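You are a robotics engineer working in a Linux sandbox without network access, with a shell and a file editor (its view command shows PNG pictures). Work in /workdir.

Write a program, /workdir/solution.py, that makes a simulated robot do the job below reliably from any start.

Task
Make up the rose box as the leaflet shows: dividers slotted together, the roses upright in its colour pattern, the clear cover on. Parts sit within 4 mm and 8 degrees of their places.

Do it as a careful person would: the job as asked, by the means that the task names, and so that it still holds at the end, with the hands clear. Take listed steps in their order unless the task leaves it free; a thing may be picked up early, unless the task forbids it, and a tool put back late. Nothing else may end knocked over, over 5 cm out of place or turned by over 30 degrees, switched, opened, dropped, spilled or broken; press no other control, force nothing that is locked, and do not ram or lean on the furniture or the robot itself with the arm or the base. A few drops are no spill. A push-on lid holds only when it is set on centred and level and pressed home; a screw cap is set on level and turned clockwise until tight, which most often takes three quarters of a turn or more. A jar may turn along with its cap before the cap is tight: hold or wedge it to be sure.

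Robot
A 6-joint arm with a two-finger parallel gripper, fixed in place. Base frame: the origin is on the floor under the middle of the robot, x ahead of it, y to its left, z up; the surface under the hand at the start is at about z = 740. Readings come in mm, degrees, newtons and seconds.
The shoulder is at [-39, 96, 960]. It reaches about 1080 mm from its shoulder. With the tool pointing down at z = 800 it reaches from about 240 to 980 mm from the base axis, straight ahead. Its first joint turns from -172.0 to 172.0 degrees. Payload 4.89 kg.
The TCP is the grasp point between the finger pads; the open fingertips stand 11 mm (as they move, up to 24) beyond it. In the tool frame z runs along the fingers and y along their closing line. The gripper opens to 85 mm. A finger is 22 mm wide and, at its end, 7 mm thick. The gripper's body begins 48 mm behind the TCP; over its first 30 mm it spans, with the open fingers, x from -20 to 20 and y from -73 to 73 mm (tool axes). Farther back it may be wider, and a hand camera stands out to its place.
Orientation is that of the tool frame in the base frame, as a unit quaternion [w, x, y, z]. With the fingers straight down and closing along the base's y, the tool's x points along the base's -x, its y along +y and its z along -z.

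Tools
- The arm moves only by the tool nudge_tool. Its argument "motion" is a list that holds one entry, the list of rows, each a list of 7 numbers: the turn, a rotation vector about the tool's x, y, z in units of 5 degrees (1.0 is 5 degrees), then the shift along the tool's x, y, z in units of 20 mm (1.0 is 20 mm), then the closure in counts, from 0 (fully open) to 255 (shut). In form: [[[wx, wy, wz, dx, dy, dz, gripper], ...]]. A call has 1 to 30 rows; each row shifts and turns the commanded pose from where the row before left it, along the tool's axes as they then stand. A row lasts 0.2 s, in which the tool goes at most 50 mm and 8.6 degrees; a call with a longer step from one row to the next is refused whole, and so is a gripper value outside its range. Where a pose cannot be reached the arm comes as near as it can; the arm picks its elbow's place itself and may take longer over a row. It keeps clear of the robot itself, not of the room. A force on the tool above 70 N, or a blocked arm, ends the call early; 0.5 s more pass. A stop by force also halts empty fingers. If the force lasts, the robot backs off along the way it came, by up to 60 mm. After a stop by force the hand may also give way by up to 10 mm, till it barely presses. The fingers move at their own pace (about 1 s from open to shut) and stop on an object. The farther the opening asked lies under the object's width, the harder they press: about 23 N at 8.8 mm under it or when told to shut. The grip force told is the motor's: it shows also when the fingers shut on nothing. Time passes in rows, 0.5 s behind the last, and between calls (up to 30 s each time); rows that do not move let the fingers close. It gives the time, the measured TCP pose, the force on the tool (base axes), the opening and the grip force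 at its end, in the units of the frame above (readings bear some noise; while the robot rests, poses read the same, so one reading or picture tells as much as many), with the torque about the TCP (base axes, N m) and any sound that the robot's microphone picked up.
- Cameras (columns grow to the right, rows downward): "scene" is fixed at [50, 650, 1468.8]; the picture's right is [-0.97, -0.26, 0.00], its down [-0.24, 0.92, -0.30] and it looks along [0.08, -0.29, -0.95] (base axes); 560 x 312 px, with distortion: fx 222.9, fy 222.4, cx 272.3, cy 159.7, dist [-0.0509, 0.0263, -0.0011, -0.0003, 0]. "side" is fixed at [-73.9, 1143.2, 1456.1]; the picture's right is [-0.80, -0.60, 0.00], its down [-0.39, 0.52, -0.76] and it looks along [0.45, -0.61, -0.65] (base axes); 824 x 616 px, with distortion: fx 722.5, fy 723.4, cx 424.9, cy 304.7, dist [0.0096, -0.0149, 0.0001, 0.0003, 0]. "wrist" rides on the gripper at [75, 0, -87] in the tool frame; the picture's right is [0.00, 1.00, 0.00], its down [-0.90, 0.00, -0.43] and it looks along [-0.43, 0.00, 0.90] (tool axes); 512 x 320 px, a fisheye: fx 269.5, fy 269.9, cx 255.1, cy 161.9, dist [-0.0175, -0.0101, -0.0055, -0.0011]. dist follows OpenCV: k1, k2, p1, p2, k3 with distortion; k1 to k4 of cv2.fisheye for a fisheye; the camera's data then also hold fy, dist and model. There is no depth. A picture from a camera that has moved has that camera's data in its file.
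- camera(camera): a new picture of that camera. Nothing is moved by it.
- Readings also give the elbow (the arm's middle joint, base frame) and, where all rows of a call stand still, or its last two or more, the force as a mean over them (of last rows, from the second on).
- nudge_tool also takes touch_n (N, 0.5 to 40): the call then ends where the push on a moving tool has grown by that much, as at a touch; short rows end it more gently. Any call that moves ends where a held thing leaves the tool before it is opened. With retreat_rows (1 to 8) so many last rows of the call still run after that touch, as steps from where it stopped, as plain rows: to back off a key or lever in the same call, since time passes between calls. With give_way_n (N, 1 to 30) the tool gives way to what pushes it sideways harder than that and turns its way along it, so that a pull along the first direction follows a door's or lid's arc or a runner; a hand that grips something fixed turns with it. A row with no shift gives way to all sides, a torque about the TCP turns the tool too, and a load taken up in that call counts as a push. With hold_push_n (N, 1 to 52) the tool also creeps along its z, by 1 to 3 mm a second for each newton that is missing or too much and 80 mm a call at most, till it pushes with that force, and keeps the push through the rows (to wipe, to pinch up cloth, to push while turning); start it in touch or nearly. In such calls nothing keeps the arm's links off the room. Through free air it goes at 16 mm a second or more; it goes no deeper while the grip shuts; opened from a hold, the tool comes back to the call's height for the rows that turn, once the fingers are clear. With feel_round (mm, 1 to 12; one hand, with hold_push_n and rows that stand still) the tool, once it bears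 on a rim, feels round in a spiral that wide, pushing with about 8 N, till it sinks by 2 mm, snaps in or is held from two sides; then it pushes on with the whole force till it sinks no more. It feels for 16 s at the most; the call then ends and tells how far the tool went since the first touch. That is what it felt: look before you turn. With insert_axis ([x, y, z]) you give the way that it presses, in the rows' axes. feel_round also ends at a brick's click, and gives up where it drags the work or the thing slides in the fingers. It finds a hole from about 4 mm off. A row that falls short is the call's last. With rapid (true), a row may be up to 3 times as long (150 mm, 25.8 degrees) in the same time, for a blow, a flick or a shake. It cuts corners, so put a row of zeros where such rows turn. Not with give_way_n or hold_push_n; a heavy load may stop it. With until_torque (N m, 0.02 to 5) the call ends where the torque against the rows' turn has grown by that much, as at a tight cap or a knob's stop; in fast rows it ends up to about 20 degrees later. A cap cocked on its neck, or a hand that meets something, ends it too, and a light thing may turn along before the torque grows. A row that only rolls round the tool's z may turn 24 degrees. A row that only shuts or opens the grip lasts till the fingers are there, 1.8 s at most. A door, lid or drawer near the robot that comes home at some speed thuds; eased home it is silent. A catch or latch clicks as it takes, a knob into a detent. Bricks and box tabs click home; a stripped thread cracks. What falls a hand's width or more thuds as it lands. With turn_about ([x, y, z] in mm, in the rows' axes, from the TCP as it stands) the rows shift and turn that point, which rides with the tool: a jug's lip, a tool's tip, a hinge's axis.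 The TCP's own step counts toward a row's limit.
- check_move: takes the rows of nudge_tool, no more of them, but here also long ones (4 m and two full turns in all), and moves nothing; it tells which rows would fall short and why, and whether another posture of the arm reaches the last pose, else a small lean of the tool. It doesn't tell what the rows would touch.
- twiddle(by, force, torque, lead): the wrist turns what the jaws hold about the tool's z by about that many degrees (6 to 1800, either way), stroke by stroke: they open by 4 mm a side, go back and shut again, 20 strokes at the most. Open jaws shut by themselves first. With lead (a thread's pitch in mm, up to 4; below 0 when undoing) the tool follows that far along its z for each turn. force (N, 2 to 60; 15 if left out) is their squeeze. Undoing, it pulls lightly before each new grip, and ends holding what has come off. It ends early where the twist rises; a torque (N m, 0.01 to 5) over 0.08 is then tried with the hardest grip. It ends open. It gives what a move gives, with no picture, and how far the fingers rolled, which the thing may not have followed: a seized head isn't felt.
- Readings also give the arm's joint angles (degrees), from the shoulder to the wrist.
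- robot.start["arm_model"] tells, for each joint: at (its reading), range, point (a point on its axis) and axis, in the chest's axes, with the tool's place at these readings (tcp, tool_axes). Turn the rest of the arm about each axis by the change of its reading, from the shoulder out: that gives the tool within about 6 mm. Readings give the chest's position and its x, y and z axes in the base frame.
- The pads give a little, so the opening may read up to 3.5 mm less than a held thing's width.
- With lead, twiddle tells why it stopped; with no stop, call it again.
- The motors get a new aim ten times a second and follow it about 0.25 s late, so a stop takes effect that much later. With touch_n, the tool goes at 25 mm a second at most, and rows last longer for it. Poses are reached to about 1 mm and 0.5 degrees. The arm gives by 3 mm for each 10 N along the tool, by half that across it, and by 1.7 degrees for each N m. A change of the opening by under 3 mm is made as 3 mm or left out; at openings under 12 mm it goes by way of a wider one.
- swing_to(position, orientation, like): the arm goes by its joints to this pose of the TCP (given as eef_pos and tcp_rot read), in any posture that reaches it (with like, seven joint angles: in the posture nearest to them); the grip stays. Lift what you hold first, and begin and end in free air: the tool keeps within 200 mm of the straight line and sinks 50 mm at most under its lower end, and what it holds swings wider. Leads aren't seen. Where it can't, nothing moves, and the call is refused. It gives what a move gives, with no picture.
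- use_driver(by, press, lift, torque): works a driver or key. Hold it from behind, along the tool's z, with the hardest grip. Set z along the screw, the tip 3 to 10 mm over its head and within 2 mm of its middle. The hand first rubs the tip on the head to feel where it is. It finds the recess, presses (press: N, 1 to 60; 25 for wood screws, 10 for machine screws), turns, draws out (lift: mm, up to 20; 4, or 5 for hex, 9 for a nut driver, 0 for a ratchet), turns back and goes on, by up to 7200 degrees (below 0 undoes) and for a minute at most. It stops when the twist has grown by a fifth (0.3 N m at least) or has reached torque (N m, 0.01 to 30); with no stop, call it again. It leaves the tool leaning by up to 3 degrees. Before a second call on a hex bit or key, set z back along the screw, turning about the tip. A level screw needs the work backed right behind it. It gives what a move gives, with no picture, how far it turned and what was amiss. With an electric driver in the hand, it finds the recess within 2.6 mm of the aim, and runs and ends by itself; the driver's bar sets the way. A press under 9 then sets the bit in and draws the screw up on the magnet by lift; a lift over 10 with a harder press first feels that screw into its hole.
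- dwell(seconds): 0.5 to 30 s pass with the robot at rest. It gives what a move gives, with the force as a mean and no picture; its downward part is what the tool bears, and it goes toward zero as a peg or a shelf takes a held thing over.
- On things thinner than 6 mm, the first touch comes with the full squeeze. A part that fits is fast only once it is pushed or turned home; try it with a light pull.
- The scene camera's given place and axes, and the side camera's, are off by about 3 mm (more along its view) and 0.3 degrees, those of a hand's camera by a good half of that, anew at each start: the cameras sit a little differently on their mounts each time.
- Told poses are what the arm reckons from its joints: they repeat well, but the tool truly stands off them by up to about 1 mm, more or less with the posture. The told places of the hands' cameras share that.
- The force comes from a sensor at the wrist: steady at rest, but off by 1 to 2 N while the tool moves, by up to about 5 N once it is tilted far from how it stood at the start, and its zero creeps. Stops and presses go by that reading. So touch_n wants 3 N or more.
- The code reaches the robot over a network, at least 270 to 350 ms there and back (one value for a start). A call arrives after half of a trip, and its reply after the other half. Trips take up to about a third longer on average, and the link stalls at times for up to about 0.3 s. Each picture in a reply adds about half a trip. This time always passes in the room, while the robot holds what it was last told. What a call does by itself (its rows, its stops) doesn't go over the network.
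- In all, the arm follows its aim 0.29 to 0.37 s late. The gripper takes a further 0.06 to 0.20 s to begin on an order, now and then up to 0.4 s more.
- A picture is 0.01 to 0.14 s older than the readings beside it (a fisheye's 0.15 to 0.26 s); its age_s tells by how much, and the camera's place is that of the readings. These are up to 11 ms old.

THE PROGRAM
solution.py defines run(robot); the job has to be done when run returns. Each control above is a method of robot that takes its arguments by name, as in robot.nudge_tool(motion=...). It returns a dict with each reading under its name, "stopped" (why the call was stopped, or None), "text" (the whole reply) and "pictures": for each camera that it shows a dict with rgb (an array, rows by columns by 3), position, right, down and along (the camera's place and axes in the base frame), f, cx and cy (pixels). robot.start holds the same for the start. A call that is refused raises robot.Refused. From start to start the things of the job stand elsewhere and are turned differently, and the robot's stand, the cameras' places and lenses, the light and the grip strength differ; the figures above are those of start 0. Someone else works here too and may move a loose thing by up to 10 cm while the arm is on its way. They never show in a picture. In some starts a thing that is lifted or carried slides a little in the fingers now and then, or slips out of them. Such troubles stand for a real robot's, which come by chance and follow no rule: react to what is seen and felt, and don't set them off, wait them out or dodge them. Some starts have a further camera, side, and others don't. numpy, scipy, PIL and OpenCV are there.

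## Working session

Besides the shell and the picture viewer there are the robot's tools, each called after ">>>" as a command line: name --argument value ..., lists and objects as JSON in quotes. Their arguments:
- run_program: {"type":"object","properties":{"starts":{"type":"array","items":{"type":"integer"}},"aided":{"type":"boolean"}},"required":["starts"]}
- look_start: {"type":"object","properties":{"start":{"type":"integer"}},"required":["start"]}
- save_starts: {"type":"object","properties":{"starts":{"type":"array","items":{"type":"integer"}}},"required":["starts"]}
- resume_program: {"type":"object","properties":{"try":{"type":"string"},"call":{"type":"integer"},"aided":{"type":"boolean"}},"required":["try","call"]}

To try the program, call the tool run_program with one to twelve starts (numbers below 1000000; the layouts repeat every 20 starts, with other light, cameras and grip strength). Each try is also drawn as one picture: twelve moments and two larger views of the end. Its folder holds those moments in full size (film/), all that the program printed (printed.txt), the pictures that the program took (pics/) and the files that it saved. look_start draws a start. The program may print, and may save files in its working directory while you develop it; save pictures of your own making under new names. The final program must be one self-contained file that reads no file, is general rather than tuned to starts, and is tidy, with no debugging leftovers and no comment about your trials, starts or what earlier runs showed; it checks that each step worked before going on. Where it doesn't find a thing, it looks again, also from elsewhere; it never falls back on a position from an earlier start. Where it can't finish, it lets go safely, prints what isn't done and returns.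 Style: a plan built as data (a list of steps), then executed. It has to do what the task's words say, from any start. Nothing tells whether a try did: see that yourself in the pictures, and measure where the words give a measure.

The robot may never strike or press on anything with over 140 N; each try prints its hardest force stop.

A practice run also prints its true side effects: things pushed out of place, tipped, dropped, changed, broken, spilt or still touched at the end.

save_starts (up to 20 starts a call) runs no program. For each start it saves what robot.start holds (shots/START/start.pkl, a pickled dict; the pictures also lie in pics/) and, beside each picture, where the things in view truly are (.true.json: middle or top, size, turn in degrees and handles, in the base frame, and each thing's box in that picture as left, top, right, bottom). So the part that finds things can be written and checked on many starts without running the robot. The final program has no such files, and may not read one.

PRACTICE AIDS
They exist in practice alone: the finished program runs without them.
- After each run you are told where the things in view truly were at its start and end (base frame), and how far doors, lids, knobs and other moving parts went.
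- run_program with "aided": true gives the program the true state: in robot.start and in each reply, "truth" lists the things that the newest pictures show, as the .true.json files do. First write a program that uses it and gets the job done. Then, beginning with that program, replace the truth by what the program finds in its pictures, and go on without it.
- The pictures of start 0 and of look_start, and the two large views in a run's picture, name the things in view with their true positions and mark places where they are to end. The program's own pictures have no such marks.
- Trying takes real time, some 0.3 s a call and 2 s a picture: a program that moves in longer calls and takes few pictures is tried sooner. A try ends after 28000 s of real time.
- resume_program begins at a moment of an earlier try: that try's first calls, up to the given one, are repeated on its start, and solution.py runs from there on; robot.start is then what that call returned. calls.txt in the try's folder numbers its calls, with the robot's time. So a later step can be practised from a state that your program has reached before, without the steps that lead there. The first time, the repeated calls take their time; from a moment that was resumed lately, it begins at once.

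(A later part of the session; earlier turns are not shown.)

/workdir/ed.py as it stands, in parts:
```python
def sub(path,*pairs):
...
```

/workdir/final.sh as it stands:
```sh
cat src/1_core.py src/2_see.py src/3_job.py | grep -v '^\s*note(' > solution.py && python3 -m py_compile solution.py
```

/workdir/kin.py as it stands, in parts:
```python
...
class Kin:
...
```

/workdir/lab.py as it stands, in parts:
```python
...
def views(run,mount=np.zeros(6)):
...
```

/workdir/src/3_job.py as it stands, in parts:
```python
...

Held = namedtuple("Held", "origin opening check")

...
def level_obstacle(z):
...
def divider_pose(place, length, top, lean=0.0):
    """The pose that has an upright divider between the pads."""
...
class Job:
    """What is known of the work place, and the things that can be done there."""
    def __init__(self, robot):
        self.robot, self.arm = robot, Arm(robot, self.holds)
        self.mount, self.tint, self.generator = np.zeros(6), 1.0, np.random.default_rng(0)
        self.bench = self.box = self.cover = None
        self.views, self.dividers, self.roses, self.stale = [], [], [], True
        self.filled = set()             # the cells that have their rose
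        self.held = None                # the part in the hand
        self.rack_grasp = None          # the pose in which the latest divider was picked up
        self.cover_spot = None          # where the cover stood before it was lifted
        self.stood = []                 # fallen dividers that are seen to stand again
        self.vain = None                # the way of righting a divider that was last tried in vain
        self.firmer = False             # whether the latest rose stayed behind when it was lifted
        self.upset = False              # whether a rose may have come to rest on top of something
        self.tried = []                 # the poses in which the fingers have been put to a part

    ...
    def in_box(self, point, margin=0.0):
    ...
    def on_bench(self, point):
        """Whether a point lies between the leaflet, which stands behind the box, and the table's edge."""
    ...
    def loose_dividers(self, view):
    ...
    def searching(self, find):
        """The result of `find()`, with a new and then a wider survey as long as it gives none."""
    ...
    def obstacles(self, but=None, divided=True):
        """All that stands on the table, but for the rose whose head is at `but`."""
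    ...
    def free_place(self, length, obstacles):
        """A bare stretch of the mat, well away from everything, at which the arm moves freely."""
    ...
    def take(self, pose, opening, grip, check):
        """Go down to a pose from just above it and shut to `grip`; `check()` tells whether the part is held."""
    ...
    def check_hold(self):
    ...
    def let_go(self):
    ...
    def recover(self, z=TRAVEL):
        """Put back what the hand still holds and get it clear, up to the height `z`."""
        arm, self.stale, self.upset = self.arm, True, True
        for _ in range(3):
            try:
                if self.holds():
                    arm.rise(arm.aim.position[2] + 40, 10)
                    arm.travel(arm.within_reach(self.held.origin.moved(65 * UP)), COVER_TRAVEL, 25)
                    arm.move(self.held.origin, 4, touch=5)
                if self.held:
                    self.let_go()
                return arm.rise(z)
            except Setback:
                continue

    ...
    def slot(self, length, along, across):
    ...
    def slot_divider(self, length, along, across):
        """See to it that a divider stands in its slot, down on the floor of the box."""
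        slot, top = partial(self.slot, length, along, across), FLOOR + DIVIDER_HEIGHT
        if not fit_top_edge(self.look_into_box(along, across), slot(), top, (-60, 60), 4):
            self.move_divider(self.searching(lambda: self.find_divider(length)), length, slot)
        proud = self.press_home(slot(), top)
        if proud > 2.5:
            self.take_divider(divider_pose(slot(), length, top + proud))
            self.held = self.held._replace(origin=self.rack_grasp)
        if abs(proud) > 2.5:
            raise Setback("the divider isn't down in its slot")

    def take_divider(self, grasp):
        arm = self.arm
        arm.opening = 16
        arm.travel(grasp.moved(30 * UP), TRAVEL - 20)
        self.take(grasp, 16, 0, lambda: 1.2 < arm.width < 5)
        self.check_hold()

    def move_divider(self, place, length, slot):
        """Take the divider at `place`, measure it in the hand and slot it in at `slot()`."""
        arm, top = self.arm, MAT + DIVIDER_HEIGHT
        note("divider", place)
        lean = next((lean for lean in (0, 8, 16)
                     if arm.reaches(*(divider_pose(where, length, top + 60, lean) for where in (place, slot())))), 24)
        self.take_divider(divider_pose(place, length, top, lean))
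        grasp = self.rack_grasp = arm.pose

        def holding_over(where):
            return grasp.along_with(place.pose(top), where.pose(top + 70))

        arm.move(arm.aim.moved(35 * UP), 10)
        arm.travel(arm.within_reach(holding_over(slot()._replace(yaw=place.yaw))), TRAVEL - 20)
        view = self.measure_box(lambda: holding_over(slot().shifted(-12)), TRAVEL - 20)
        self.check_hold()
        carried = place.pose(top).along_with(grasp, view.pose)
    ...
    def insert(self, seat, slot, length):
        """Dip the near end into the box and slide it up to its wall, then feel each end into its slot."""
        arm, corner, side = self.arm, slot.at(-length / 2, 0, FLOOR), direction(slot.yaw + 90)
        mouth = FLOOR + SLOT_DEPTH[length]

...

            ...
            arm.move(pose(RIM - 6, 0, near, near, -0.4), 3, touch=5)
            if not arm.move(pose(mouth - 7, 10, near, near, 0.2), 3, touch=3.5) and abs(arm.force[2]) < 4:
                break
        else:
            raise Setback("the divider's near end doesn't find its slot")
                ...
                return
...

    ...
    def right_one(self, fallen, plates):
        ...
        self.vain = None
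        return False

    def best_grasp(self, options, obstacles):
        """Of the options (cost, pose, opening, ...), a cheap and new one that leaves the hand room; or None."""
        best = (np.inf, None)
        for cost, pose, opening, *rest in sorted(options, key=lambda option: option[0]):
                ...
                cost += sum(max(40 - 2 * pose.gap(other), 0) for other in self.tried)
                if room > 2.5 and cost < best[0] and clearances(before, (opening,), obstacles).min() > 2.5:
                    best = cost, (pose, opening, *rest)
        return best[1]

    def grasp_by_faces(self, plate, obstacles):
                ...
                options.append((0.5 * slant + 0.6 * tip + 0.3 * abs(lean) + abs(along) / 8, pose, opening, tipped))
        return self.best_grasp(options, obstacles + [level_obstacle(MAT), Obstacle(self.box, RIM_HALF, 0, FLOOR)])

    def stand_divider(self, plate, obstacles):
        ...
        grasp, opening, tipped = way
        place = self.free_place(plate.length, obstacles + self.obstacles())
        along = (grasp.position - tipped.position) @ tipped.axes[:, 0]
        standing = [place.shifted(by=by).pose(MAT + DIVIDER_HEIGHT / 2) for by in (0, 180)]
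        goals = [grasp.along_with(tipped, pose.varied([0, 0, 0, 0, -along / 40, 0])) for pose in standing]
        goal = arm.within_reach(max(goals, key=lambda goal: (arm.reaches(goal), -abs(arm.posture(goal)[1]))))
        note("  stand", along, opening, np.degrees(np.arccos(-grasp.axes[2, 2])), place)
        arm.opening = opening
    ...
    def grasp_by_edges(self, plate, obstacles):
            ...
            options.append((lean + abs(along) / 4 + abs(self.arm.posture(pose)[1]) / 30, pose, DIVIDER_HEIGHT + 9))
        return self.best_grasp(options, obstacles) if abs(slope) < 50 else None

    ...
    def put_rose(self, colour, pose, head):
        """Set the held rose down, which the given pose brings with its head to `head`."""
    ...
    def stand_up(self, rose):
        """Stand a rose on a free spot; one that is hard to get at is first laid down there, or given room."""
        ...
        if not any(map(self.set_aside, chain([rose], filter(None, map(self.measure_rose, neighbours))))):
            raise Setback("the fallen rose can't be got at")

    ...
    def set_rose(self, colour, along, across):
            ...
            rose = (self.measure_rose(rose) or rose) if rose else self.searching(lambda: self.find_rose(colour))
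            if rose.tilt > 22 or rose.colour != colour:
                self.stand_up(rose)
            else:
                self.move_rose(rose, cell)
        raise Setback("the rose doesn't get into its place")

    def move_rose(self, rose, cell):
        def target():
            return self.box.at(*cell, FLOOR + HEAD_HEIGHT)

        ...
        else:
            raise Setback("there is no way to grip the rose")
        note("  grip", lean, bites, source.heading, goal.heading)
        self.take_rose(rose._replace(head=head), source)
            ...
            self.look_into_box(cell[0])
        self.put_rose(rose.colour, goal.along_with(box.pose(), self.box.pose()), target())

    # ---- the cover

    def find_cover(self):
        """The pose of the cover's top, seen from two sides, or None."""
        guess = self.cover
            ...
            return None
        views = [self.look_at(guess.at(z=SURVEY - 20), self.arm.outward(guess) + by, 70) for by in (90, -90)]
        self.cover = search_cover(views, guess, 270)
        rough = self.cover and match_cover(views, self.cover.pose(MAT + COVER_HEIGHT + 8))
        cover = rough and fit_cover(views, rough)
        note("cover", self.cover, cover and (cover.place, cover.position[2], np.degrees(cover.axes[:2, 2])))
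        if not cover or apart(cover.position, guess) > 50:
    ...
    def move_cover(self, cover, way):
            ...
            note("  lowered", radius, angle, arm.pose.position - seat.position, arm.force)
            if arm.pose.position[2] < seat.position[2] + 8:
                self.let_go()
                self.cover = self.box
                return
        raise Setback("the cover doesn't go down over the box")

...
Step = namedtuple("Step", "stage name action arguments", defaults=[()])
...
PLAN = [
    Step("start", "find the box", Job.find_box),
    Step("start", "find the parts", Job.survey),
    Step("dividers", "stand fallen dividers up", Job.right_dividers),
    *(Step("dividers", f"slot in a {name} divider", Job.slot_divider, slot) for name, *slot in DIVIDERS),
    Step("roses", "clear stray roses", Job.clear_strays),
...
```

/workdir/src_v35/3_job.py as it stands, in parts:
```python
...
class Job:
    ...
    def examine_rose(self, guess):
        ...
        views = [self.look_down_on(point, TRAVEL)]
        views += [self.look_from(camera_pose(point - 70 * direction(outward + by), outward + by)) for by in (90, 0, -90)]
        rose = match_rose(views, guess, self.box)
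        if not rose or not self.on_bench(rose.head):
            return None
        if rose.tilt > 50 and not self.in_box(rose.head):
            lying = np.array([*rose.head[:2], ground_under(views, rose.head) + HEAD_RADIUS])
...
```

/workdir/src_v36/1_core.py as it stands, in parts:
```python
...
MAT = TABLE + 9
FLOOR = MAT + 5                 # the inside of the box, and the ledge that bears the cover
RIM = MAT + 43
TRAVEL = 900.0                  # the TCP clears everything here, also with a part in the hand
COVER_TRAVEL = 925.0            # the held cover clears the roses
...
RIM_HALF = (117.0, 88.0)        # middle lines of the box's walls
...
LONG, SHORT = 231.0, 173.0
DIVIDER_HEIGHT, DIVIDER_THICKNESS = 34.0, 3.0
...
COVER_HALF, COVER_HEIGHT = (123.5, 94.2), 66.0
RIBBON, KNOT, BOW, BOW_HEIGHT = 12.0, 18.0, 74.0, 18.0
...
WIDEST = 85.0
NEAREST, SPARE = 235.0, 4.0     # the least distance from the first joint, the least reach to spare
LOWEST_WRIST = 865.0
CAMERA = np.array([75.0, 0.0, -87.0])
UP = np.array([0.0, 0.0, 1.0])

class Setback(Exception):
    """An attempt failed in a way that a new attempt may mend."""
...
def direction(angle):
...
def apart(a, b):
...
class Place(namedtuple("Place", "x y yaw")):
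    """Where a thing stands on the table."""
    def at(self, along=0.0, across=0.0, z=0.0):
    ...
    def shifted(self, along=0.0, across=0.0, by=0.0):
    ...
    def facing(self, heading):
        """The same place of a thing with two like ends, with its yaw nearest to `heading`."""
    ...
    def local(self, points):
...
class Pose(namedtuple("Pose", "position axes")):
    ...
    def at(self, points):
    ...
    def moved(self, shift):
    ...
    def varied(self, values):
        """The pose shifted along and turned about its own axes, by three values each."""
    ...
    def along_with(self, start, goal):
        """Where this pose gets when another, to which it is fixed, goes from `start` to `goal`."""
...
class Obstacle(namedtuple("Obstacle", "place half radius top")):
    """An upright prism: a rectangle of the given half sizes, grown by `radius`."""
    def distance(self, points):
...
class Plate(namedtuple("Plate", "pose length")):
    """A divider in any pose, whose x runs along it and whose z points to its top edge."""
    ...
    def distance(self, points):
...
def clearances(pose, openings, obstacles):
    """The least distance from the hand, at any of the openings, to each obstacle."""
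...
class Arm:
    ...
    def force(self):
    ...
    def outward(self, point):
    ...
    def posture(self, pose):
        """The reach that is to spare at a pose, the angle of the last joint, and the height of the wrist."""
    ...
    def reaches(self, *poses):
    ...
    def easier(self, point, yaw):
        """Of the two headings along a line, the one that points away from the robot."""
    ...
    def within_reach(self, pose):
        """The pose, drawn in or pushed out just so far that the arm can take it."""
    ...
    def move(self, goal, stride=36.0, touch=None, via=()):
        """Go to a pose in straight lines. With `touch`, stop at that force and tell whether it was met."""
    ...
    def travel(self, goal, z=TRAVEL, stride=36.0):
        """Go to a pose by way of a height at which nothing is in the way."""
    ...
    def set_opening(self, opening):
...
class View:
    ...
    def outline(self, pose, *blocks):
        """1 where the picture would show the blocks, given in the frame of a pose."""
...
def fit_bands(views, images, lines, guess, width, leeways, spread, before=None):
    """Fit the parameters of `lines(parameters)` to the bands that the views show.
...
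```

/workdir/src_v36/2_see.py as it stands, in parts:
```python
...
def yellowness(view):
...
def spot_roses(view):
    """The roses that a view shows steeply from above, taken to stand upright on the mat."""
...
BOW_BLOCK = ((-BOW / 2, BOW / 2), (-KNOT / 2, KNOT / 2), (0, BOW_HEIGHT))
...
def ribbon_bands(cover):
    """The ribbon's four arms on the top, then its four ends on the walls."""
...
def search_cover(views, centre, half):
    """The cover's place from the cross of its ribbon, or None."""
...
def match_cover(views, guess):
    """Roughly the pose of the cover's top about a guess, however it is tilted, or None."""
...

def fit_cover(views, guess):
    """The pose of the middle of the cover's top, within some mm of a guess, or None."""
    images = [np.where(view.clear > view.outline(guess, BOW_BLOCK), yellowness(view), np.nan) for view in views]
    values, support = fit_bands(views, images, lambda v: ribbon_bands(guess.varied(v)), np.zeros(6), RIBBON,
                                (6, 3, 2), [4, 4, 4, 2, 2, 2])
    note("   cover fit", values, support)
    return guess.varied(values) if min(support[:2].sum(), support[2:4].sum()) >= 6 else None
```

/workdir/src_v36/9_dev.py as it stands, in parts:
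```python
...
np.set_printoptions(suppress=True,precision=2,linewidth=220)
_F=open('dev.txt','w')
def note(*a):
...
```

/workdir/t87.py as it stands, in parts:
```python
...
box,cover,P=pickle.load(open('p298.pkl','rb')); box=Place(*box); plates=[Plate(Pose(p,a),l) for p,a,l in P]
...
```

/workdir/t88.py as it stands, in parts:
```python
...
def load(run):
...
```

```bash
cd /workdir && cat > e10.py <<'E'
from ed import sub
sub('src/2_see.py',
('''def fit_cover(views, guess):
    """The pose of the middle of the cover's top, within some mm of a guess, or None."""
    images = [np.where(view.clear > view.outline(guess, BOW_BLOCK), yellowness(view), np.nan) for view in views]
    values, support = fit_bands(views, images, lambda v: ribbon_bands(guess.varied(v)), np.zeros(6), RIBBON,
                                (6, 3, 2), [4, 4, 4, 2, 2, 2])
    note("   cover fit", values, support)
    return guess.varied(values) if min(support[:2].sum(), support[2:4].sum()) >= 6 else None
''','''def fit_cover(views, *guesses):
    """The pose of the middle of the cover's top that the ribbon bears out best, near one of the guesses; or None."""
    def fit(guess):
        images = [np.where(view.clear > view.outline(guess, BOW_BLOCK), yellowness(view), np.nan) for view in views]
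        values, support = fit_bands(views, images, lambda v: ribbon_bands(guess.varied(v)), np.zeros(6), RIBBON,
                                    (6, 3, 2), [4, 4, 4, 2, 2, 2])
        note("   cover fit", values, support)
        return support.sum() * (min(support[:2].sum(), support[2:4].sum()) >= 6), guess.varied(values)

    support, pose = max(map(fit, guesses), key=itemgetter(0))
    return pose if support else None
'''))
sub('src/3_job.py',
('Held = namedtuple("Held", "origin opening check")','Held = namedtuple("Held", "refuge opening check")       # the refuge is where the part is put after a setback'),
('''        self.rack_grasp = None          # the pose in which the latest divider was picked up
''',''),
('''"""Put back what the hand still holds and get it clear, up to the height `z`."""''','''"""Put down what the hand still holds and get it clear, up to the height `z`."""'''),
('''arm.travel(arm.within_reach(self.held.origin.moved(65 * UP)), COVER_TRAVEL, 25)
                    arm.move(self.held.origin, 4, touch=5)''','''arm.travel(arm.within_reach(self.held.refuge.moved(65 * UP)), COVER_TRAVEL, 25)
                    arm.move(self.held.refuge, 4, touch=5)'''),
('''            self.take_divider(divider_pose(slot(), length, top + proud))
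            self.held = self.held._replace(origin=self.rack_grasp)
''','''            self.take_divider(slot(), length, top + proud)
'''),
('''    def take_divider(self, grasp):
        arm = self.arm
        arm.opening = 16
        arm.travel(grasp.moved(30 * UP), TRAVEL - 20)
        self.take(grasp, 16, 0, lambda: 1.2 < arm.width < 5)
        self.check_hold()
''','''    def place_to_stand(self, plate, grasp, obstacles):
        """A free place for a plate that is held at `grasp`, and the pose that stands it there."""
        arm, place = self.arm, self.free_place(plate.length, obstacles)
        along = (grasp.position - plate.pose.position) @ plate.pose.axes[:, 0]
        standing = [place.shifted(by=by).pose(MAT + DIVIDER_HEIGHT / 2) for by in (0, 180)]
        goals = [grasp.along_with(plate.pose, pose.varied([0, 0, 0, 0, -along / 40, 0])) for pose in standing]
        return place, arm.within_reach(max(goals, key=lambda goal: (arm.reaches(goal), -abs(arm.posture(goal)[1]))))

    def take_divider(self, place, length, top, lean=0.0):
        """Take an upright divider; its refuge is the bare mat, as its slot in the rack is easily missed."""
        arm, grasp = self.arm, divider_pose(place, length, top, lean)
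        _, refuge = self.place_to_stand(Plate(place.pose(top - DIVIDER_HEIGHT / 2), length), grasp, self.obstacles())
        arm.opening = 16
        arm.travel(grasp.moved(30 * UP), TRAVEL - 20)
        self.take(grasp, 16, 0, lambda: 1.2 < arm.width < 5)
        self.held = self.held._replace(refuge=refuge.moved(-8 * UP))
        self.check_hold()
'''),
('''        self.take_divider(divider_pose(place, length, top, lean))
        grasp = self.rack_grasp = arm.pose
''','''        self.take_divider(place, length, top, lean)
        grasp = arm.pose
'''),
('''            if not arm.move(pose(mouth - 7, 10, near, near, 0.2), 3, touch=3.5) and abs(arm.force[2]) < 4:
                break
''','''            dipped = pose(mouth - 7, 12, near, near, 0.2)
            touched = arm.move(dipped, 3, touch=3.5) or abs(arm.force[2]) > 4
            note("  dip", near, touched, arm.pose.position[2] - dipped.position[2], arm.force)
            if not touched or arm.pose.position[2] + abs(arm.force[2]) * GIVE < dipped.position[2] + 1.5:
                break
'''),
('''    def best_grasp(self, options, obstacles):
        """Of the options (cost, pose, opening, ...), a cheap and new one that leaves the hand room; or None."""
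''','''    def best_grasp(self, options, obstacles, shut=WIDEST):
        """Of the options (cost, pose, opening, ...), a cheap and new one, or None.

        It leaves the hand room, and the fingers catch nothing else while they close to `shut`.
        """
'''),
('''                if room > 2.5 and cost < best[0] and clearances(before, (opening,), obstacles).min() > 2.5:
''','''                if (room > 2.5 and cost < best[0] and clearances(before, (opening,), obstacles).min() > 2.5
                        and clearances(pose, (opening, *np.arange(opening - 7, shut, -7)), obstacles).min() > 1):
'''),
('''        return self.best_grasp(options, obstacles + [level_obstacle(MAT), Obstacle(self.box, RIM_HALF, 0, FLOOR)])
''','''        ground = [level_obstacle(MAT), Obstacle(self.box, RIM_HALF, 0, FLOOR)]
        return self.best_grasp(options, obstacles + ground, DIVIDER_THICKNESS)
'''),
('''        place = self.free_place(plate.length, obstacles + self.obstacles())
        along = (grasp.position - tipped.position) @ tipped.axes[:, 0]
        standing = [place.shifted(by=by).pose(MAT + DIVIDER_HEIGHT / 2) for by in (0, 180)]
        goals = [grasp.along_with(tipped, pose.varied([0, 0, 0, 0, -along / 40, 0])) for pose in standing]
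        goal = arm.within_reach(max(goals, key=lambda goal: (arm.reaches(goal), -abs(arm.posture(goal)[1]))))
        note("  stand", along, opening,''','''        place, goal = self.place_to_stand(plate._replace(pose=tipped), grasp, obstacles + self.obstacles())
        note("  stand", opening,'''),
('''        return self.best_grasp(options, obstacles) if abs(slope) < 50 else None''','''        return self.best_grasp(options, obstacles, DIVIDER_HEIGHT - 6) if abs(slope) < 50 else None'''),
('''            if rose.tilt > 22 or rose.colour != colour:
                self.stand_up(rose)
            else:
                self.move_rose(rose, cell)
''','''            if rose.tilt > 22 or rose.colour != colour or not self.move_rose(rose, cell):
                self.stand_up(rose)
'''),
('''    def move_rose(self, rose, cell):
''','''    def move_rose(self, rose, cell):
        """Bring an upright rose into a cell. Tells whether there was a way to."""
'''),
('''            raise Setback("there is no way to grip the rose")
''','''            return False
'''),
('''        self.put_rose(rose.colour, goal.along_with(box.pose(), self.box.pose()), target())
''','''        self.put_rose(rose.colour, goal.along_with(box.pose(), self.box.pose()), target())
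        return True
'''),
('raise Setback("the fallen rose can\'t be got at")','raise Setback("the rose can\'t be got at")'),
('''"""The pose of the cover's top, seen from two sides, or None."""''','''"""The pose of the cover's top, seen from three sides, or None."""'''),
('''for by in (90, -90)]
        self.cover = search_cover(views, guess, 270)
        rough = self.cover and match_cover(views, self.cover.pose(MAT + COVER_HEIGHT + 8))
        cover = rough and fit_cover(views, rough)
''','''for by in (90, 0, -90)]
        self.cover = search_cover(views, guess, 270)
        rough = self.cover and match_cover(views, self.cover.pose(MAT + COVER_HEIGHT + 8))
        cover = rough and fit_cover(views, rough, rough.level)
'''),
('''            if arm.pose.position[2] < seat.position[2] + 8:
                self.let_go()
                self.cover = self.box
                return
''','''            short = arm.pose.position[2] - seat.position[2]
            if short < 8:
                self.let_go()
                self.cover = self.box
                return
            if short < (RIM - FLOOR) / 2 - 4:       # past the rim, so it hangs askew
                break
'''),
)
sub('src/1_core.py',('''LOWEST_WRIST = 865.0
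''','''LOWEST_WRIST = 865.0
GIVE = 0.3                      # how far the arm yields along the tool for each newton
'''))
E
python3 e10.py && sh final.sh && python3 unused.py; awk 'length>120' solution.py; python3 t87.py
```

```text
unused ['run']
[]
13
edges None
  drag [508.634 662.772 790.071] [ -0.328 -17.997]
True [(array([291., -36.]), 825), (array([291., -36.]), 784), (array([290., -54.]), 784), (array([290., -54.]), 900)]
```

```bash
cd /workdir && python3 - <<'E'
from ed import sub
sub('src/1_core.py',('''GIVE = 0.3                      # how far the arm yields along the tool for each newton
''',''))
sub('src/3_job.py',('arm.pose.position[2] + abs(arm.force[2]) * GIVE < dipped','arm.pose.position[2] < dipped'))
E
cat > t92.py <<'E'
from kin import *
from t88 import load
import time
V,box=load('043_start292'); print(box)
ns=list(V); print(ns[-45:])
K=Kin(12); j=Job(K); j.box=j.bench=box; j.check_hold=lambda:None
sv=[V[n] for n in ns if abs(V[n].pose.position[2]-960)<3][-5:]; print([v.n for v in sv]); j.views=sv
seen=[(apart(rose.head, view.position), rose) for view in j.views for rose in spot_roses(view) if j.on_bench(rose.head)]
for _, rose in sorted(seen, key=lambda entry: entry[0]):
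    if all(apart(rose.head, other.head) > 32 for other in j.roses): j.roses.append(rose)
for r in j.roses: print(r.colour,r.head)
w=[r for r in j.roses if r.colour=='white' and not j.in_box(r.head)][0]
w=w._replace(head=np.array([413,783,789.]))
j.measure_rose=lambda r:r._replace(head=np.array([*r.head[:2],789.]))
t=time.time(); print('move',j.move_rose(w,(29,0)),time.time()-t)
t=time.time(); j.stand_up(w); print(time.time()-t); print(np.array(K.out).round(2))
for r in j.roses: print(r.colour,r.head)
# time of the divider's refuge
for run,s in (('043_start292',12),('043_start298',18),('043_start299',19),('043_start310',10),('043_start305',5),('043_start316',16),('043_start300',0)):
    V,box=load(run); K=Kin(s); j=Job(K); box=box.facing(j.arm.easier(box,box.yaw+90)+90); j.box=j.bench=box
    j.views=list(V.values())[5:10]
    seen=[(apart(rose.head, view.position), rose) for view in j.views for rose in spot_roses(view) if j.on_bench(rose.head)]
    for _, rose in sorted(seen, key=lambda entry: entry[0]):
        if all(apart(rose.head, other.head) > 32 for other in j.roses): j.roses.append(rose)
    j.cover=search_cover(j.views,box,650)
    blobs=[b for v in j.views for b in j.loose_dividers(v)]
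    p=min(blobs,key=lambda b:2*b.width-b.length).place; p=p.facing(j.arm.outward(p))
    for L in (LONG,SHORT):
        t=time.time(); g=divider_pose(p,L,783,0)
        place,goal=j.place_to_stand(Plate(p.pose(766),L),g,j.obstacles())
        line=np.array([place.at(a,0,MAT) for a in np.linspace(-L/2,L/2,30)])
        print(run,L,box.local(place).round(),round(place.yaw-box.yaw),j.arm.reaches(goal),'room %.0f'%min(o.distance(line).min() for o in j.obstacles()),'hand %.0f'%clearances(goal,(16,),j.obstacles()).min(),'%.2f s'%(time.time()-t))
E
python3 t92.py 2>&1 | grep -v "^  free"
```

```text
Place(x=np.float64(475.7996762499153), y=np.float64(424.6884043474755), yaw=np.float64(89.93856387476993))
[286, 288, 291, 293, 295, 297, 299, 301, 304, 307, 309, 311, 313, 315, 317, 320, 322, 324, 326, 328, 330, 332, 334, 337, 339, 341, 343, 346, 348, 350, 352, 355, 357, 359, 361, 363, 365, 367, 369, 371, 373, 376, 378, 380, 382]
[348, 350, 352, 355, 357]
pink [375.076 752.749 789.   ]
white [415.036 781.873 789.   ]
pink [437.184 741.448 789.   ]
red [352.467 603.351 789.   ]
red [437.336 616.869 789.   ]
pink [334.677 445.08  789.   ]
pink [313.733 802.885 789.   ]
pink [375.368 678.792 789.   ]
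red [313.322 678.385 789.   ]
pink [322.222 529.069 789.   ]
red [500.481 876.107 789.   ]
move False 2.0466840267181396
  stand up 0.0 0.0 (array([ 1.812,  6.761, 14.693]), array([ 0.,  0., -1.]), array([-0.966,  0.259,  0.   ]), 52.0)
  put [ 0.   0.  -0.5] 3
0.5302674770355225
[[414.81 789.76 841.69   0.    -0.    -1.  ]
 [414.81 789.76 803.69   0.    -0.    -1.  ]
 [414.81 789.76 803.69   0.    -0.    -1.  ]
 [414.81 789.76 803.69   0.    -0.    -1.  ]
 [414.81 789.76 848.69   0.    -0.    -1.  ]
 [414.81 789.76 900.     0.    -0.    -1.  ]
 [527.22 252.48 865.69  -0.    -0.    -1.  ]
 [527.22 252.48 815.69  -0.    -0.    -1.  ]
 [527.22 252.48 803.19  -0.    -0.    -1.  ]
 [527.22 252.48 803.19  -0.    -0.    -1.  ]
 [527.22 252.48 843.19  -0.    -0.    -1.  ]]
pink [375.076 752.749 789.   ]
pink [437.184 741.448 789.   ]
red [352.467 603.351 789.   ]
red [437.336 616.869 789.   ]
pink [334.677 445.08  789.   ]
pink [313.733 802.885 789.   ]
pink [375.368 678.792 789.   ]
red [313.322 678.385 789.   ]
pink [322.222 529.069 789.   ]
red [500.481 876.107 789.   ]
white [520.8   249.688 789.   ]
043_start292 231.0 [-150.  -20.] 90 True room 26 hand 8 0.09 s
043_start292 173.0 [-150.  -30.] 90 True room 28 hand 4 0.09 s
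043_start298 231.0 [-180.   -6.] 90 True room 57 hand 18 0.09 s
043_start298 173.0 [-180.  -36.] 90 True room 57 hand 16 0.09 s
043_start299 231.0 [-223.  159.] 0 True room 62 hand 26 0.09 s
043_start299 173.0 [-194.  159.] 0 True room 62 hand 25 0.08 s
043_start310 231.0 [-110.  124.] 0 True room 30 hand 4 0.08 s
043_start310 173.0 [-110.  124.] 0 True room 30 hand 4 0.08 s
043_start305 231.0 [ 15. 110.] 0 True room 15 hand -6 0.09 s
043_start305 173.0 [-60. 120.] 0 True room 21 hand 1 0.09 s
043_start316 231.0 [115. 120.] 0 True room 27 hand 16 0.09 s
043_start316 173.0 [130. 125.] 0 True room 32 hand 9 0.09 s
043_start300 231.0 [-185.    5.] 90 True room 63 hand 22 0.09 s
043_start300 173.0 [-185.  -25.] 90 True room 64 hand 23 0.08 s
```

```bash
cd /workdir && python3 - <<'E'
from ed import sub
sub('src/3_job.py',('''        """Take an upright divider; its refuge is the bare mat, as its slot in the rack is easily missed."""
        arm, grasp = self.arm, divider_pose(place, length, top, lean)
        _, refuge = self.place_to_stand(Plate(place.pose(top - DIVIDER_HEIGHT / 2), length), grasp, self.obstacles())
''','''        """Take an upright divider. Its refuge is the bare mat if there is room, as the rack's slots are narrow."""
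        arm, grasp, obstacles = self.arm, divider_pose(place, length, top, lean), self.obstacles()
        _, refuge = self.place_to_stand(Plate(place.pose(top - DIVIDER_HEIGHT / 2), length), grasp, obstacles)
'''),('''        self.held = self.held._replace(refuge=refuge.moved(-8 * UP))
''','''        if clearances(refuge, (16,), obstacles).min() > 2:
            self.held = self.held._replace(refuge=refuge.moved(-8 * UP))
'''))
E
cat > t93.py <<'E'
from lab import *
import lab,re
lab.note=lambda *a:None
for f in sorted(glob.glob('runs/0[34][0-9]_*/dev.txt'))[-60:]:
    T=open(f).read(); run=f.split('/')[1]
    ms=[(m) for m in re.finditer(r'#(\d+) picture wrist\n   #\d+ t .*\n   #(\d+) picture wrist\n(?:   cover .*\n)*cover P\((.*?)\) (.*)\n',T)]
    if not ms: continue
    tilted=[m for m in ms if m.group(4)!='None' and np.abs(np.array(m.group(4).split('[')[1].split(']')[0].split(),float)).max()>1.5]
    if not tilted and not run.startswith('042'): continue
    V={v.log['n']:v for v in views(run)}
    for m in (ms if run.startswith('042') else tilted):
        vs=[V[int(m.group(1))],V[int(m.group(2))]]
        g=Place(*eval(m.group(3))); r=match_cover(vs,g.pose(MAT+COVER_HEIGHT+8))
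        c=r and fit_cover(vs,r,r.level)
        print(run,m.group(4),'->',c and (c.position.round(1),np.degrees(c.axes[:2,2]).round(2)))
from t88 import load
W,box=load('043_start293'); vs=[W[488],W[490]]; g=search_cover(vs,Place(380,50,0),270); r=match_cover(vs,g.pose(MAT+COVER_HEIGHT+8)); c=fit_cover(vs,r,r.level); print(c.position,np.degrees(c.axes[:2,2]))
E
time python3 t93.py
```

```text
030_start223 (P(427.7,276.3,78.71) 849.12 [  2.03 -14.33]) -> (array([427.7, 276.3, 849.1]), array([  2.02, -14.33]))
030_start230 (P(848.3,-16.9,136.62) 847.98 [13.4  -0.09]) -> (array([848.4, -16.9, 848. ]), array([13.42, -0.1 ]))
041_start265 (P(558.2,-823.2,92.82) 814.06 [-2.47 -2.23]) -> (array([ 558.2, -823.2,  814.1]), array([-2.49, -2.23]))
041_start275 (P(633.2,640.2,166.11) 848.59 [12.72 -7.44]) -> (array([633.2, 640.2, 848.6]), array([12.73, -7.45]))
042_start280 (P(385.4,48.9,15.57) 815.54 [0.07 0.21]) -> (array([385.4,  48.9, 815.5]), array([0.07, 0.21]))
042_start280 (P(424.1,424.3,89.82) 819.29 [0.18 0.16]) -> (array([424.1, 424.3, 819.3]), array([0.21, 0.17]))
042_start281 (P(1093.3,-96.1,154.30) 814.22 [-0.04 -0.11]) -> (array([1093.3,  -96.1,  814.2]), array([-0.04, -0.12]))
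042_start281 (P(1092.9,-95.7,154.10) 815.87 [-0.13 -0.26]) -> (array([1092.9,  -95.7,  815.9]), array([-0.13, -0.25]))
042_start281 (P(1093.1,-95.8,154.09) 814.59 [-0.04 -0.13]) -> (array([1093.1,  -95.8,  814.6]), array([-0.04, -0.13]))
042_start281 (P(844.3,106.3,134.94) 820.46 [ 0.17 -0.02]) -> (array([844.3, 106.3, 820.5]), array([ 0.17, -0.02]))
042_start282 (P(472.0,111.7,115.63) 815.37 [ 0.14 -0.01]) -> (array([472. , 111.8, 815.4]), array([0.13, 0.  ]))
042_start282 (P(477.0,424.9,90.05) 820.57 [-0.08  0.17]) -> (array([477. , 424.9, 820.6]), array([-0.07,  0.21]))
042_start283 (P(433.2,113.0,58.53) 815.24 [0.3  0.19]) -> (array([433.2, 113. , 815.2]), array([0.27, 0.21]))
042_start283 (P(423.9,426.2,89.81) 820.10 [0.21 0.21]) -> (array([423.8, 426.2, 820.1]), array([0.19, 0.2 ]))
042_start284 None -> None
042_start284 None -> None
042_start284 (P(349.0,116.8,6.14) 814.13 [ 0.07 -0.03]) -> (array([349. , 116.8, 814.1]), array([ 0.08, -0.01]))
042_start284 (P(424.2,424.3,89.75) 819.68 [0.05 0.1 ]) -> (array([424.2, 424.3, 819.7]), array([0.04, 0.09]))
042_start285 (P(561.5,-822.6,93.17) 814.53 [-2.65 -2.24]) -> (array([ 561.5, -822.6,  814.5]), array([-2.65, -2.25]))
042_start285 (P(676.3,-523.3,89.93) 819.88 [ 0.13 -0.17]) -> (array([ 676.3, -523.3,  819.9]), array([ 0.11, -0.17]))
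042_start286 (P(701.6,-822.4,80.66) 815.68 [-0.22  0.14]) -> (array([ 701.6, -822.4,  815.7]), array([-0.22,  0.13]))
042_start286 (P(655.5,-768.1,104.55) 815.64 [-0.11 -0.16]) -> (array([ 655.5, -768.1,  815.6]), array([-0.11, -0.16]))
042_start286 (P(723.0,-472.0,89.69) 820.41 [ 0.14 -0.22]) -> (array([ 723. , -472. ,  820.4]), array([ 0.14, -0.23]))
042_start287 (P(453.6,92.0,124.46) 816.07 [0.06 0.15]) -> (array([453.6,  92. , 816.1]), array([0.05, 0.15]))
042_start287 (P(447.1,158.3,157.81) 815.80 [0.04 0.27]) -> (array([447.1, 158.3, 815.8]), array([0.04, 0.26]))
042_start287 (P(447.0,158.4,157.78) 816.34 [0.09 0.1 ]) -> (array([447. , 158.4, 816.3]), array([0.09, 0.1 ]))
042_start287 (P(423.7,424.3,90.22) 820.81 [0.13 0.23]) -> (array([423.7, 424.3, 820.8]), array([0.13, 0.23]))
042_start289 (P(477.5,92.7,7.01) 815.43 [-0.02  0.14]) -> (array([477.5,  92.7, 815.4]), array([-0.03,  0.14]))
042_start289 (P(478.3,92.9,7.57) 815.36 [-0.09  0.01]) -> (array([478.3,  92.9, 815.4]), array([-0.09,  0.01]))
042_start289 (P(478.2,93.0,7.57) 815.45 [-0.03 -0.01]) -> (array([478.2,  93. , 815.5]), array([-0.04, -0.02]))
042_start289 (P(524.7,426.7,90.32) 820.42 [0.16 0.06]) -> (array([524.7, 426.7, 820.4]), array([0.15, 0.06]))
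042_start290 (P(1061.4,-168.8,125.24) 813.43 [0.23 0.1 ]) -> (array([1061.3, -168.8,  813.4]), array([0.22, 0.07]))
042_start290 (P(776.1,38.1,134.79) 818.66 [ 0.47 -0.17]) -> (array([776.1,  38.1, 818.7]), array([ 0.49, -0.16]))
042_start295 (P(899.3,635.2,130.19) 815.90 [-0.23 -0.16]) -> (array([899.3, 635.2, 815.9]), array([-0.23, -0.16]))
042_start295 (P(524.3,675.0,-0.61) 820.32 [0.09 0.15]) -> (array([524.3, 675. , 820.3]), array([0.08, 0.15]))
042_start296 (P(945.1,485.4,33.55) 815.00 [-0.   -0.25]) -> (array([945.1, 485.4, 815. ]), array([ 0.  , -0.26]))
042_start296 (P(624.8,472.5,-0.16) 819.91 [0.11 0.33]) -> (array([624.8, 472.5, 819.9]), array([0.1 , 0.33]))
[381.281  48.695 815.543] [ 0.08  -0.006]
real	1m2.079s
user	0m58.533s
sys	0m1.872s
```

```bash
cd /workdir && cp -r src src_v37 && sh final.sh && cp solution.py final_v37.py && cat exp.sh build.sh final.sh src/8_inject.py src/4_exp.py; python3 - <<'E'
import pickle
for s in range(20): print(s,pickle.load(open(f'/workdir/shots/{s}/start.pkl','rb'))['eef_pos'])
E
for r in 042_start280 042_start281 042_start282 042_start283 040_start260 ; do head -1 runs/$r/dev.txt | cut -c1-80; done
```

```text
cat src/1_core.py src/2_see.py src/3_job.py src/4_exp.py src/8_inject.py src/9_dev.py > solution.py && python3 -m py_compile solution.py
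cat src/1_core.py src/2_see.py src/3_job.py src/9_dev.py > solution.py && python3 -m py_compile solution.py
cat src/1_core.py src/2_see.py src/3_job.py | grep -v '^\s*note(' > solution.py && python3 -m py_compile solution.py


# dev only: fault injection
import zlib as _z
_INJ={'left':None,'rng':None,'count':Counter()}
_take0,_send0,_init0=Job.take,Arm._send,Job.__init__
def _kind(grip,opening): return 'rose' if grip else 'divider' if opening<=16 else 'cover'
def _take(self,pose,opening,grip,check,*a,**k):
    _INJ['left']=None
    _take0(self,pose,opening,grip,check,*a,**k)
    import inspect
    names=[f.function for f in inspect.stack()[:5]]
    kind=next((k for k,f in (('rose','move_rose'),('divider','move_divider'),('cover','move_cover')) if f in names),None)
    if kind in INJECT:
        p,lo,hi,most=INJECT[kind]
        if _INJ['rng'].random()<p and _INJ['count'][kind]<most:
            _INJ['left']=int(_INJ['rng'].integers(lo,hi)); _INJ['kind']=kind
def _send(self,rows,**limits):
    left=_INJ['left']
    if left is not None and not _JOB[0].held: left=_INJ['left']=None
    if left is None or not any(abs(x)>1e-9 for r in rows for x in r[:6]): return _send0(self,rows,**limits)
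    if left>=len(rows):
        _INJ['left']-=len(rows); return _send0(self,rows,**limits)
    _INJ['left']=None; _INJ['count'][_INJ['kind']]+=1
    wide=min(self.width+(12 if _INJ['kind']!='divider' else 10),85)
    new=[*rows[:left],*[[*r[:6],wide] for r in rows[left:left+3]]]
    new+=[[0]*6+[wide]]*4
    note('INJECT',_INJ['kind'],left,len(rows))
    _send0(self,new,**limits)
    self.aim=self.pose
    _send0(self,[[0]*6+[self.opening]])
    self.reading=dict(self.reading,stopped='stopped in row 1: the held thing left the tool; injected'); self.aim=self.pose
    return self.reading['stopped']
def _init1(self,robot):
    _init0(self,robot)
    _INJ['rng']=np.random.default_rng(_z.crc32(str((robot.start['eef_pos'],robot.start['joint angles'] if 'joint angles' in robot.start else 0,[np.asarray(p['rgb']).sum() for p in robot.start.get('pictures',{}).values()],SEED)).encode()))
Job.take,Arm._send,Job.__init__=_take,_send,_init1

INJECT={'rose':(0.22,7,21,3)}; SEED=7
import time as _time
_T0=_time.time(); _look0=Job.look
def _look(self):
    if _time.time()-_T0>80*60: raise RuntimeError('out of practice time')
    return _look0(self)
Job.look=_look
0 [323.0, 466.4, 997.2]
1 [323.2, 329.1, 997.9]
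2 [425.1, 222.1, 1036.5]
3 [275.3, 396.9, 1032.6]
4 [439.7, 176.7, 1075.2]
5 [433.2, -360.2, 1098.6]
6 [539.1, 152.5, 1073.9]
7 [242.5, 441.0, 1092.8]
8 [9.2, 544.8, 1038.1]
9 [572.9, 181.0, 1070.2]
10 [523.0, 201.5, 998.4]
11 [55.3, 579.4, 1016.9]
12 [36.5, 555.6, 1061.7]
13 [534.1, 356.0, 1070.3]
14 [31.2, 455.1, 1077.2]
15 [-54.4, 557.9, 1067.9]
16 [409.4, 433.8, 1093.7]
17 [137.0, 609.0, 1056.7]
18 [426.8, 404.7, 1044.0]
19 [504.2, 162.8, 1073.9]
STEP find the box ()
STEP find the box ()
STEP find the box ()
STEP find the box ()head: cannot open 'runs/040_start260/dev.txt' for reading: No such file or directory
```

```bash
cd /workdir && cat > src/7_rack.py <<'E'


# dev only: drop a divider over the rack, and fail an insertion
import zlib as _z, time as _time
_T0=_time.time(); _look0=Job.look
def _look(self):
    if _time.time()-_T0>52*60: raise RuntimeError('out of practice time')
    return _look0(self)
Job.look=_look
_S={}
_init0,_take0,_insert0=Job.__init__,Job.take_divider,Job.insert
def _init1(self,robot):
    _init0(self,robot)
    g=np.random.default_rng(_z.crc32(str([np.asarray(p['rgb']).sum() for p in robot.start['pictures'].values()]).encode()))
    _S.update(g=g,takes=0,inserts=0,drop=int(g.integers(0,4)) if g.random()<0.8 else -1)
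    _S['fail']=int(g.integers(0,5)) if _S['drop']<0 or g.random()<0.4 else -1
    note('SCENARIO',_S['drop'],_S['fail'])
def _take(self,place,length,top,lean=0.0):
    _take0(self,place,length,top,lean)
    _S['takes']+=1
    if _S['takes']-1==_S['drop']:
        g=_S['g']; arm=self.arm; h,s,a=g.uniform(16,30),g.uniform(2.5,6),g.uniform(-6,6)
        inward=np.sign(place.local(self.box.at(0,0))[1]) if g.random()<0.75 else g.choice([-1,1])
        note('INJECT drop',h,s*inward,a)
        arm.move(arm.aim.moved(h*UP),10)
        arm.move(arm.aim.moved(s*inward*direction(place.yaw+90)+a*direction(place.yaw)),5)
        arm.set_opening(30)
        raise Setback('injected drop')
def _insert(self,seat,slot,length):
    _S['inserts']+=1
    if _S['inserts']-1==_S['fail']:
        self.arm.move(seat.moved(48*UP),20)
        note('INJECT fail')
        raise Setback('injected failure')
    _insert0(self,seat,slot,length)
Job.__init__,Job.take_divider,Job.insert=_init1,_take,_insert
PLAN[8:]=[Step('cover','see the cover',lambda job: job.searching(job.find_cover))]
E
cat src/1_core.py src/2_see.py src/3_job.py src/7_rack.py src/9_dev.py > solution.py && python3 -m py_compile solution.py && python3 - <<'E'
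g={}
exec(open('/workdir/solution.py').read().replace("open('dev.txt','w')","None"),g)
print([s.name for s in g['PLAN']])
E
```

```text
['find the box', 'find the parts', 'stand fallen dividers up', 'slot in a long divider', 'slot in a long divider', 'slot in a short divider', 'slot in a short divider', 'slot in a short divider', 'see the cover']
```

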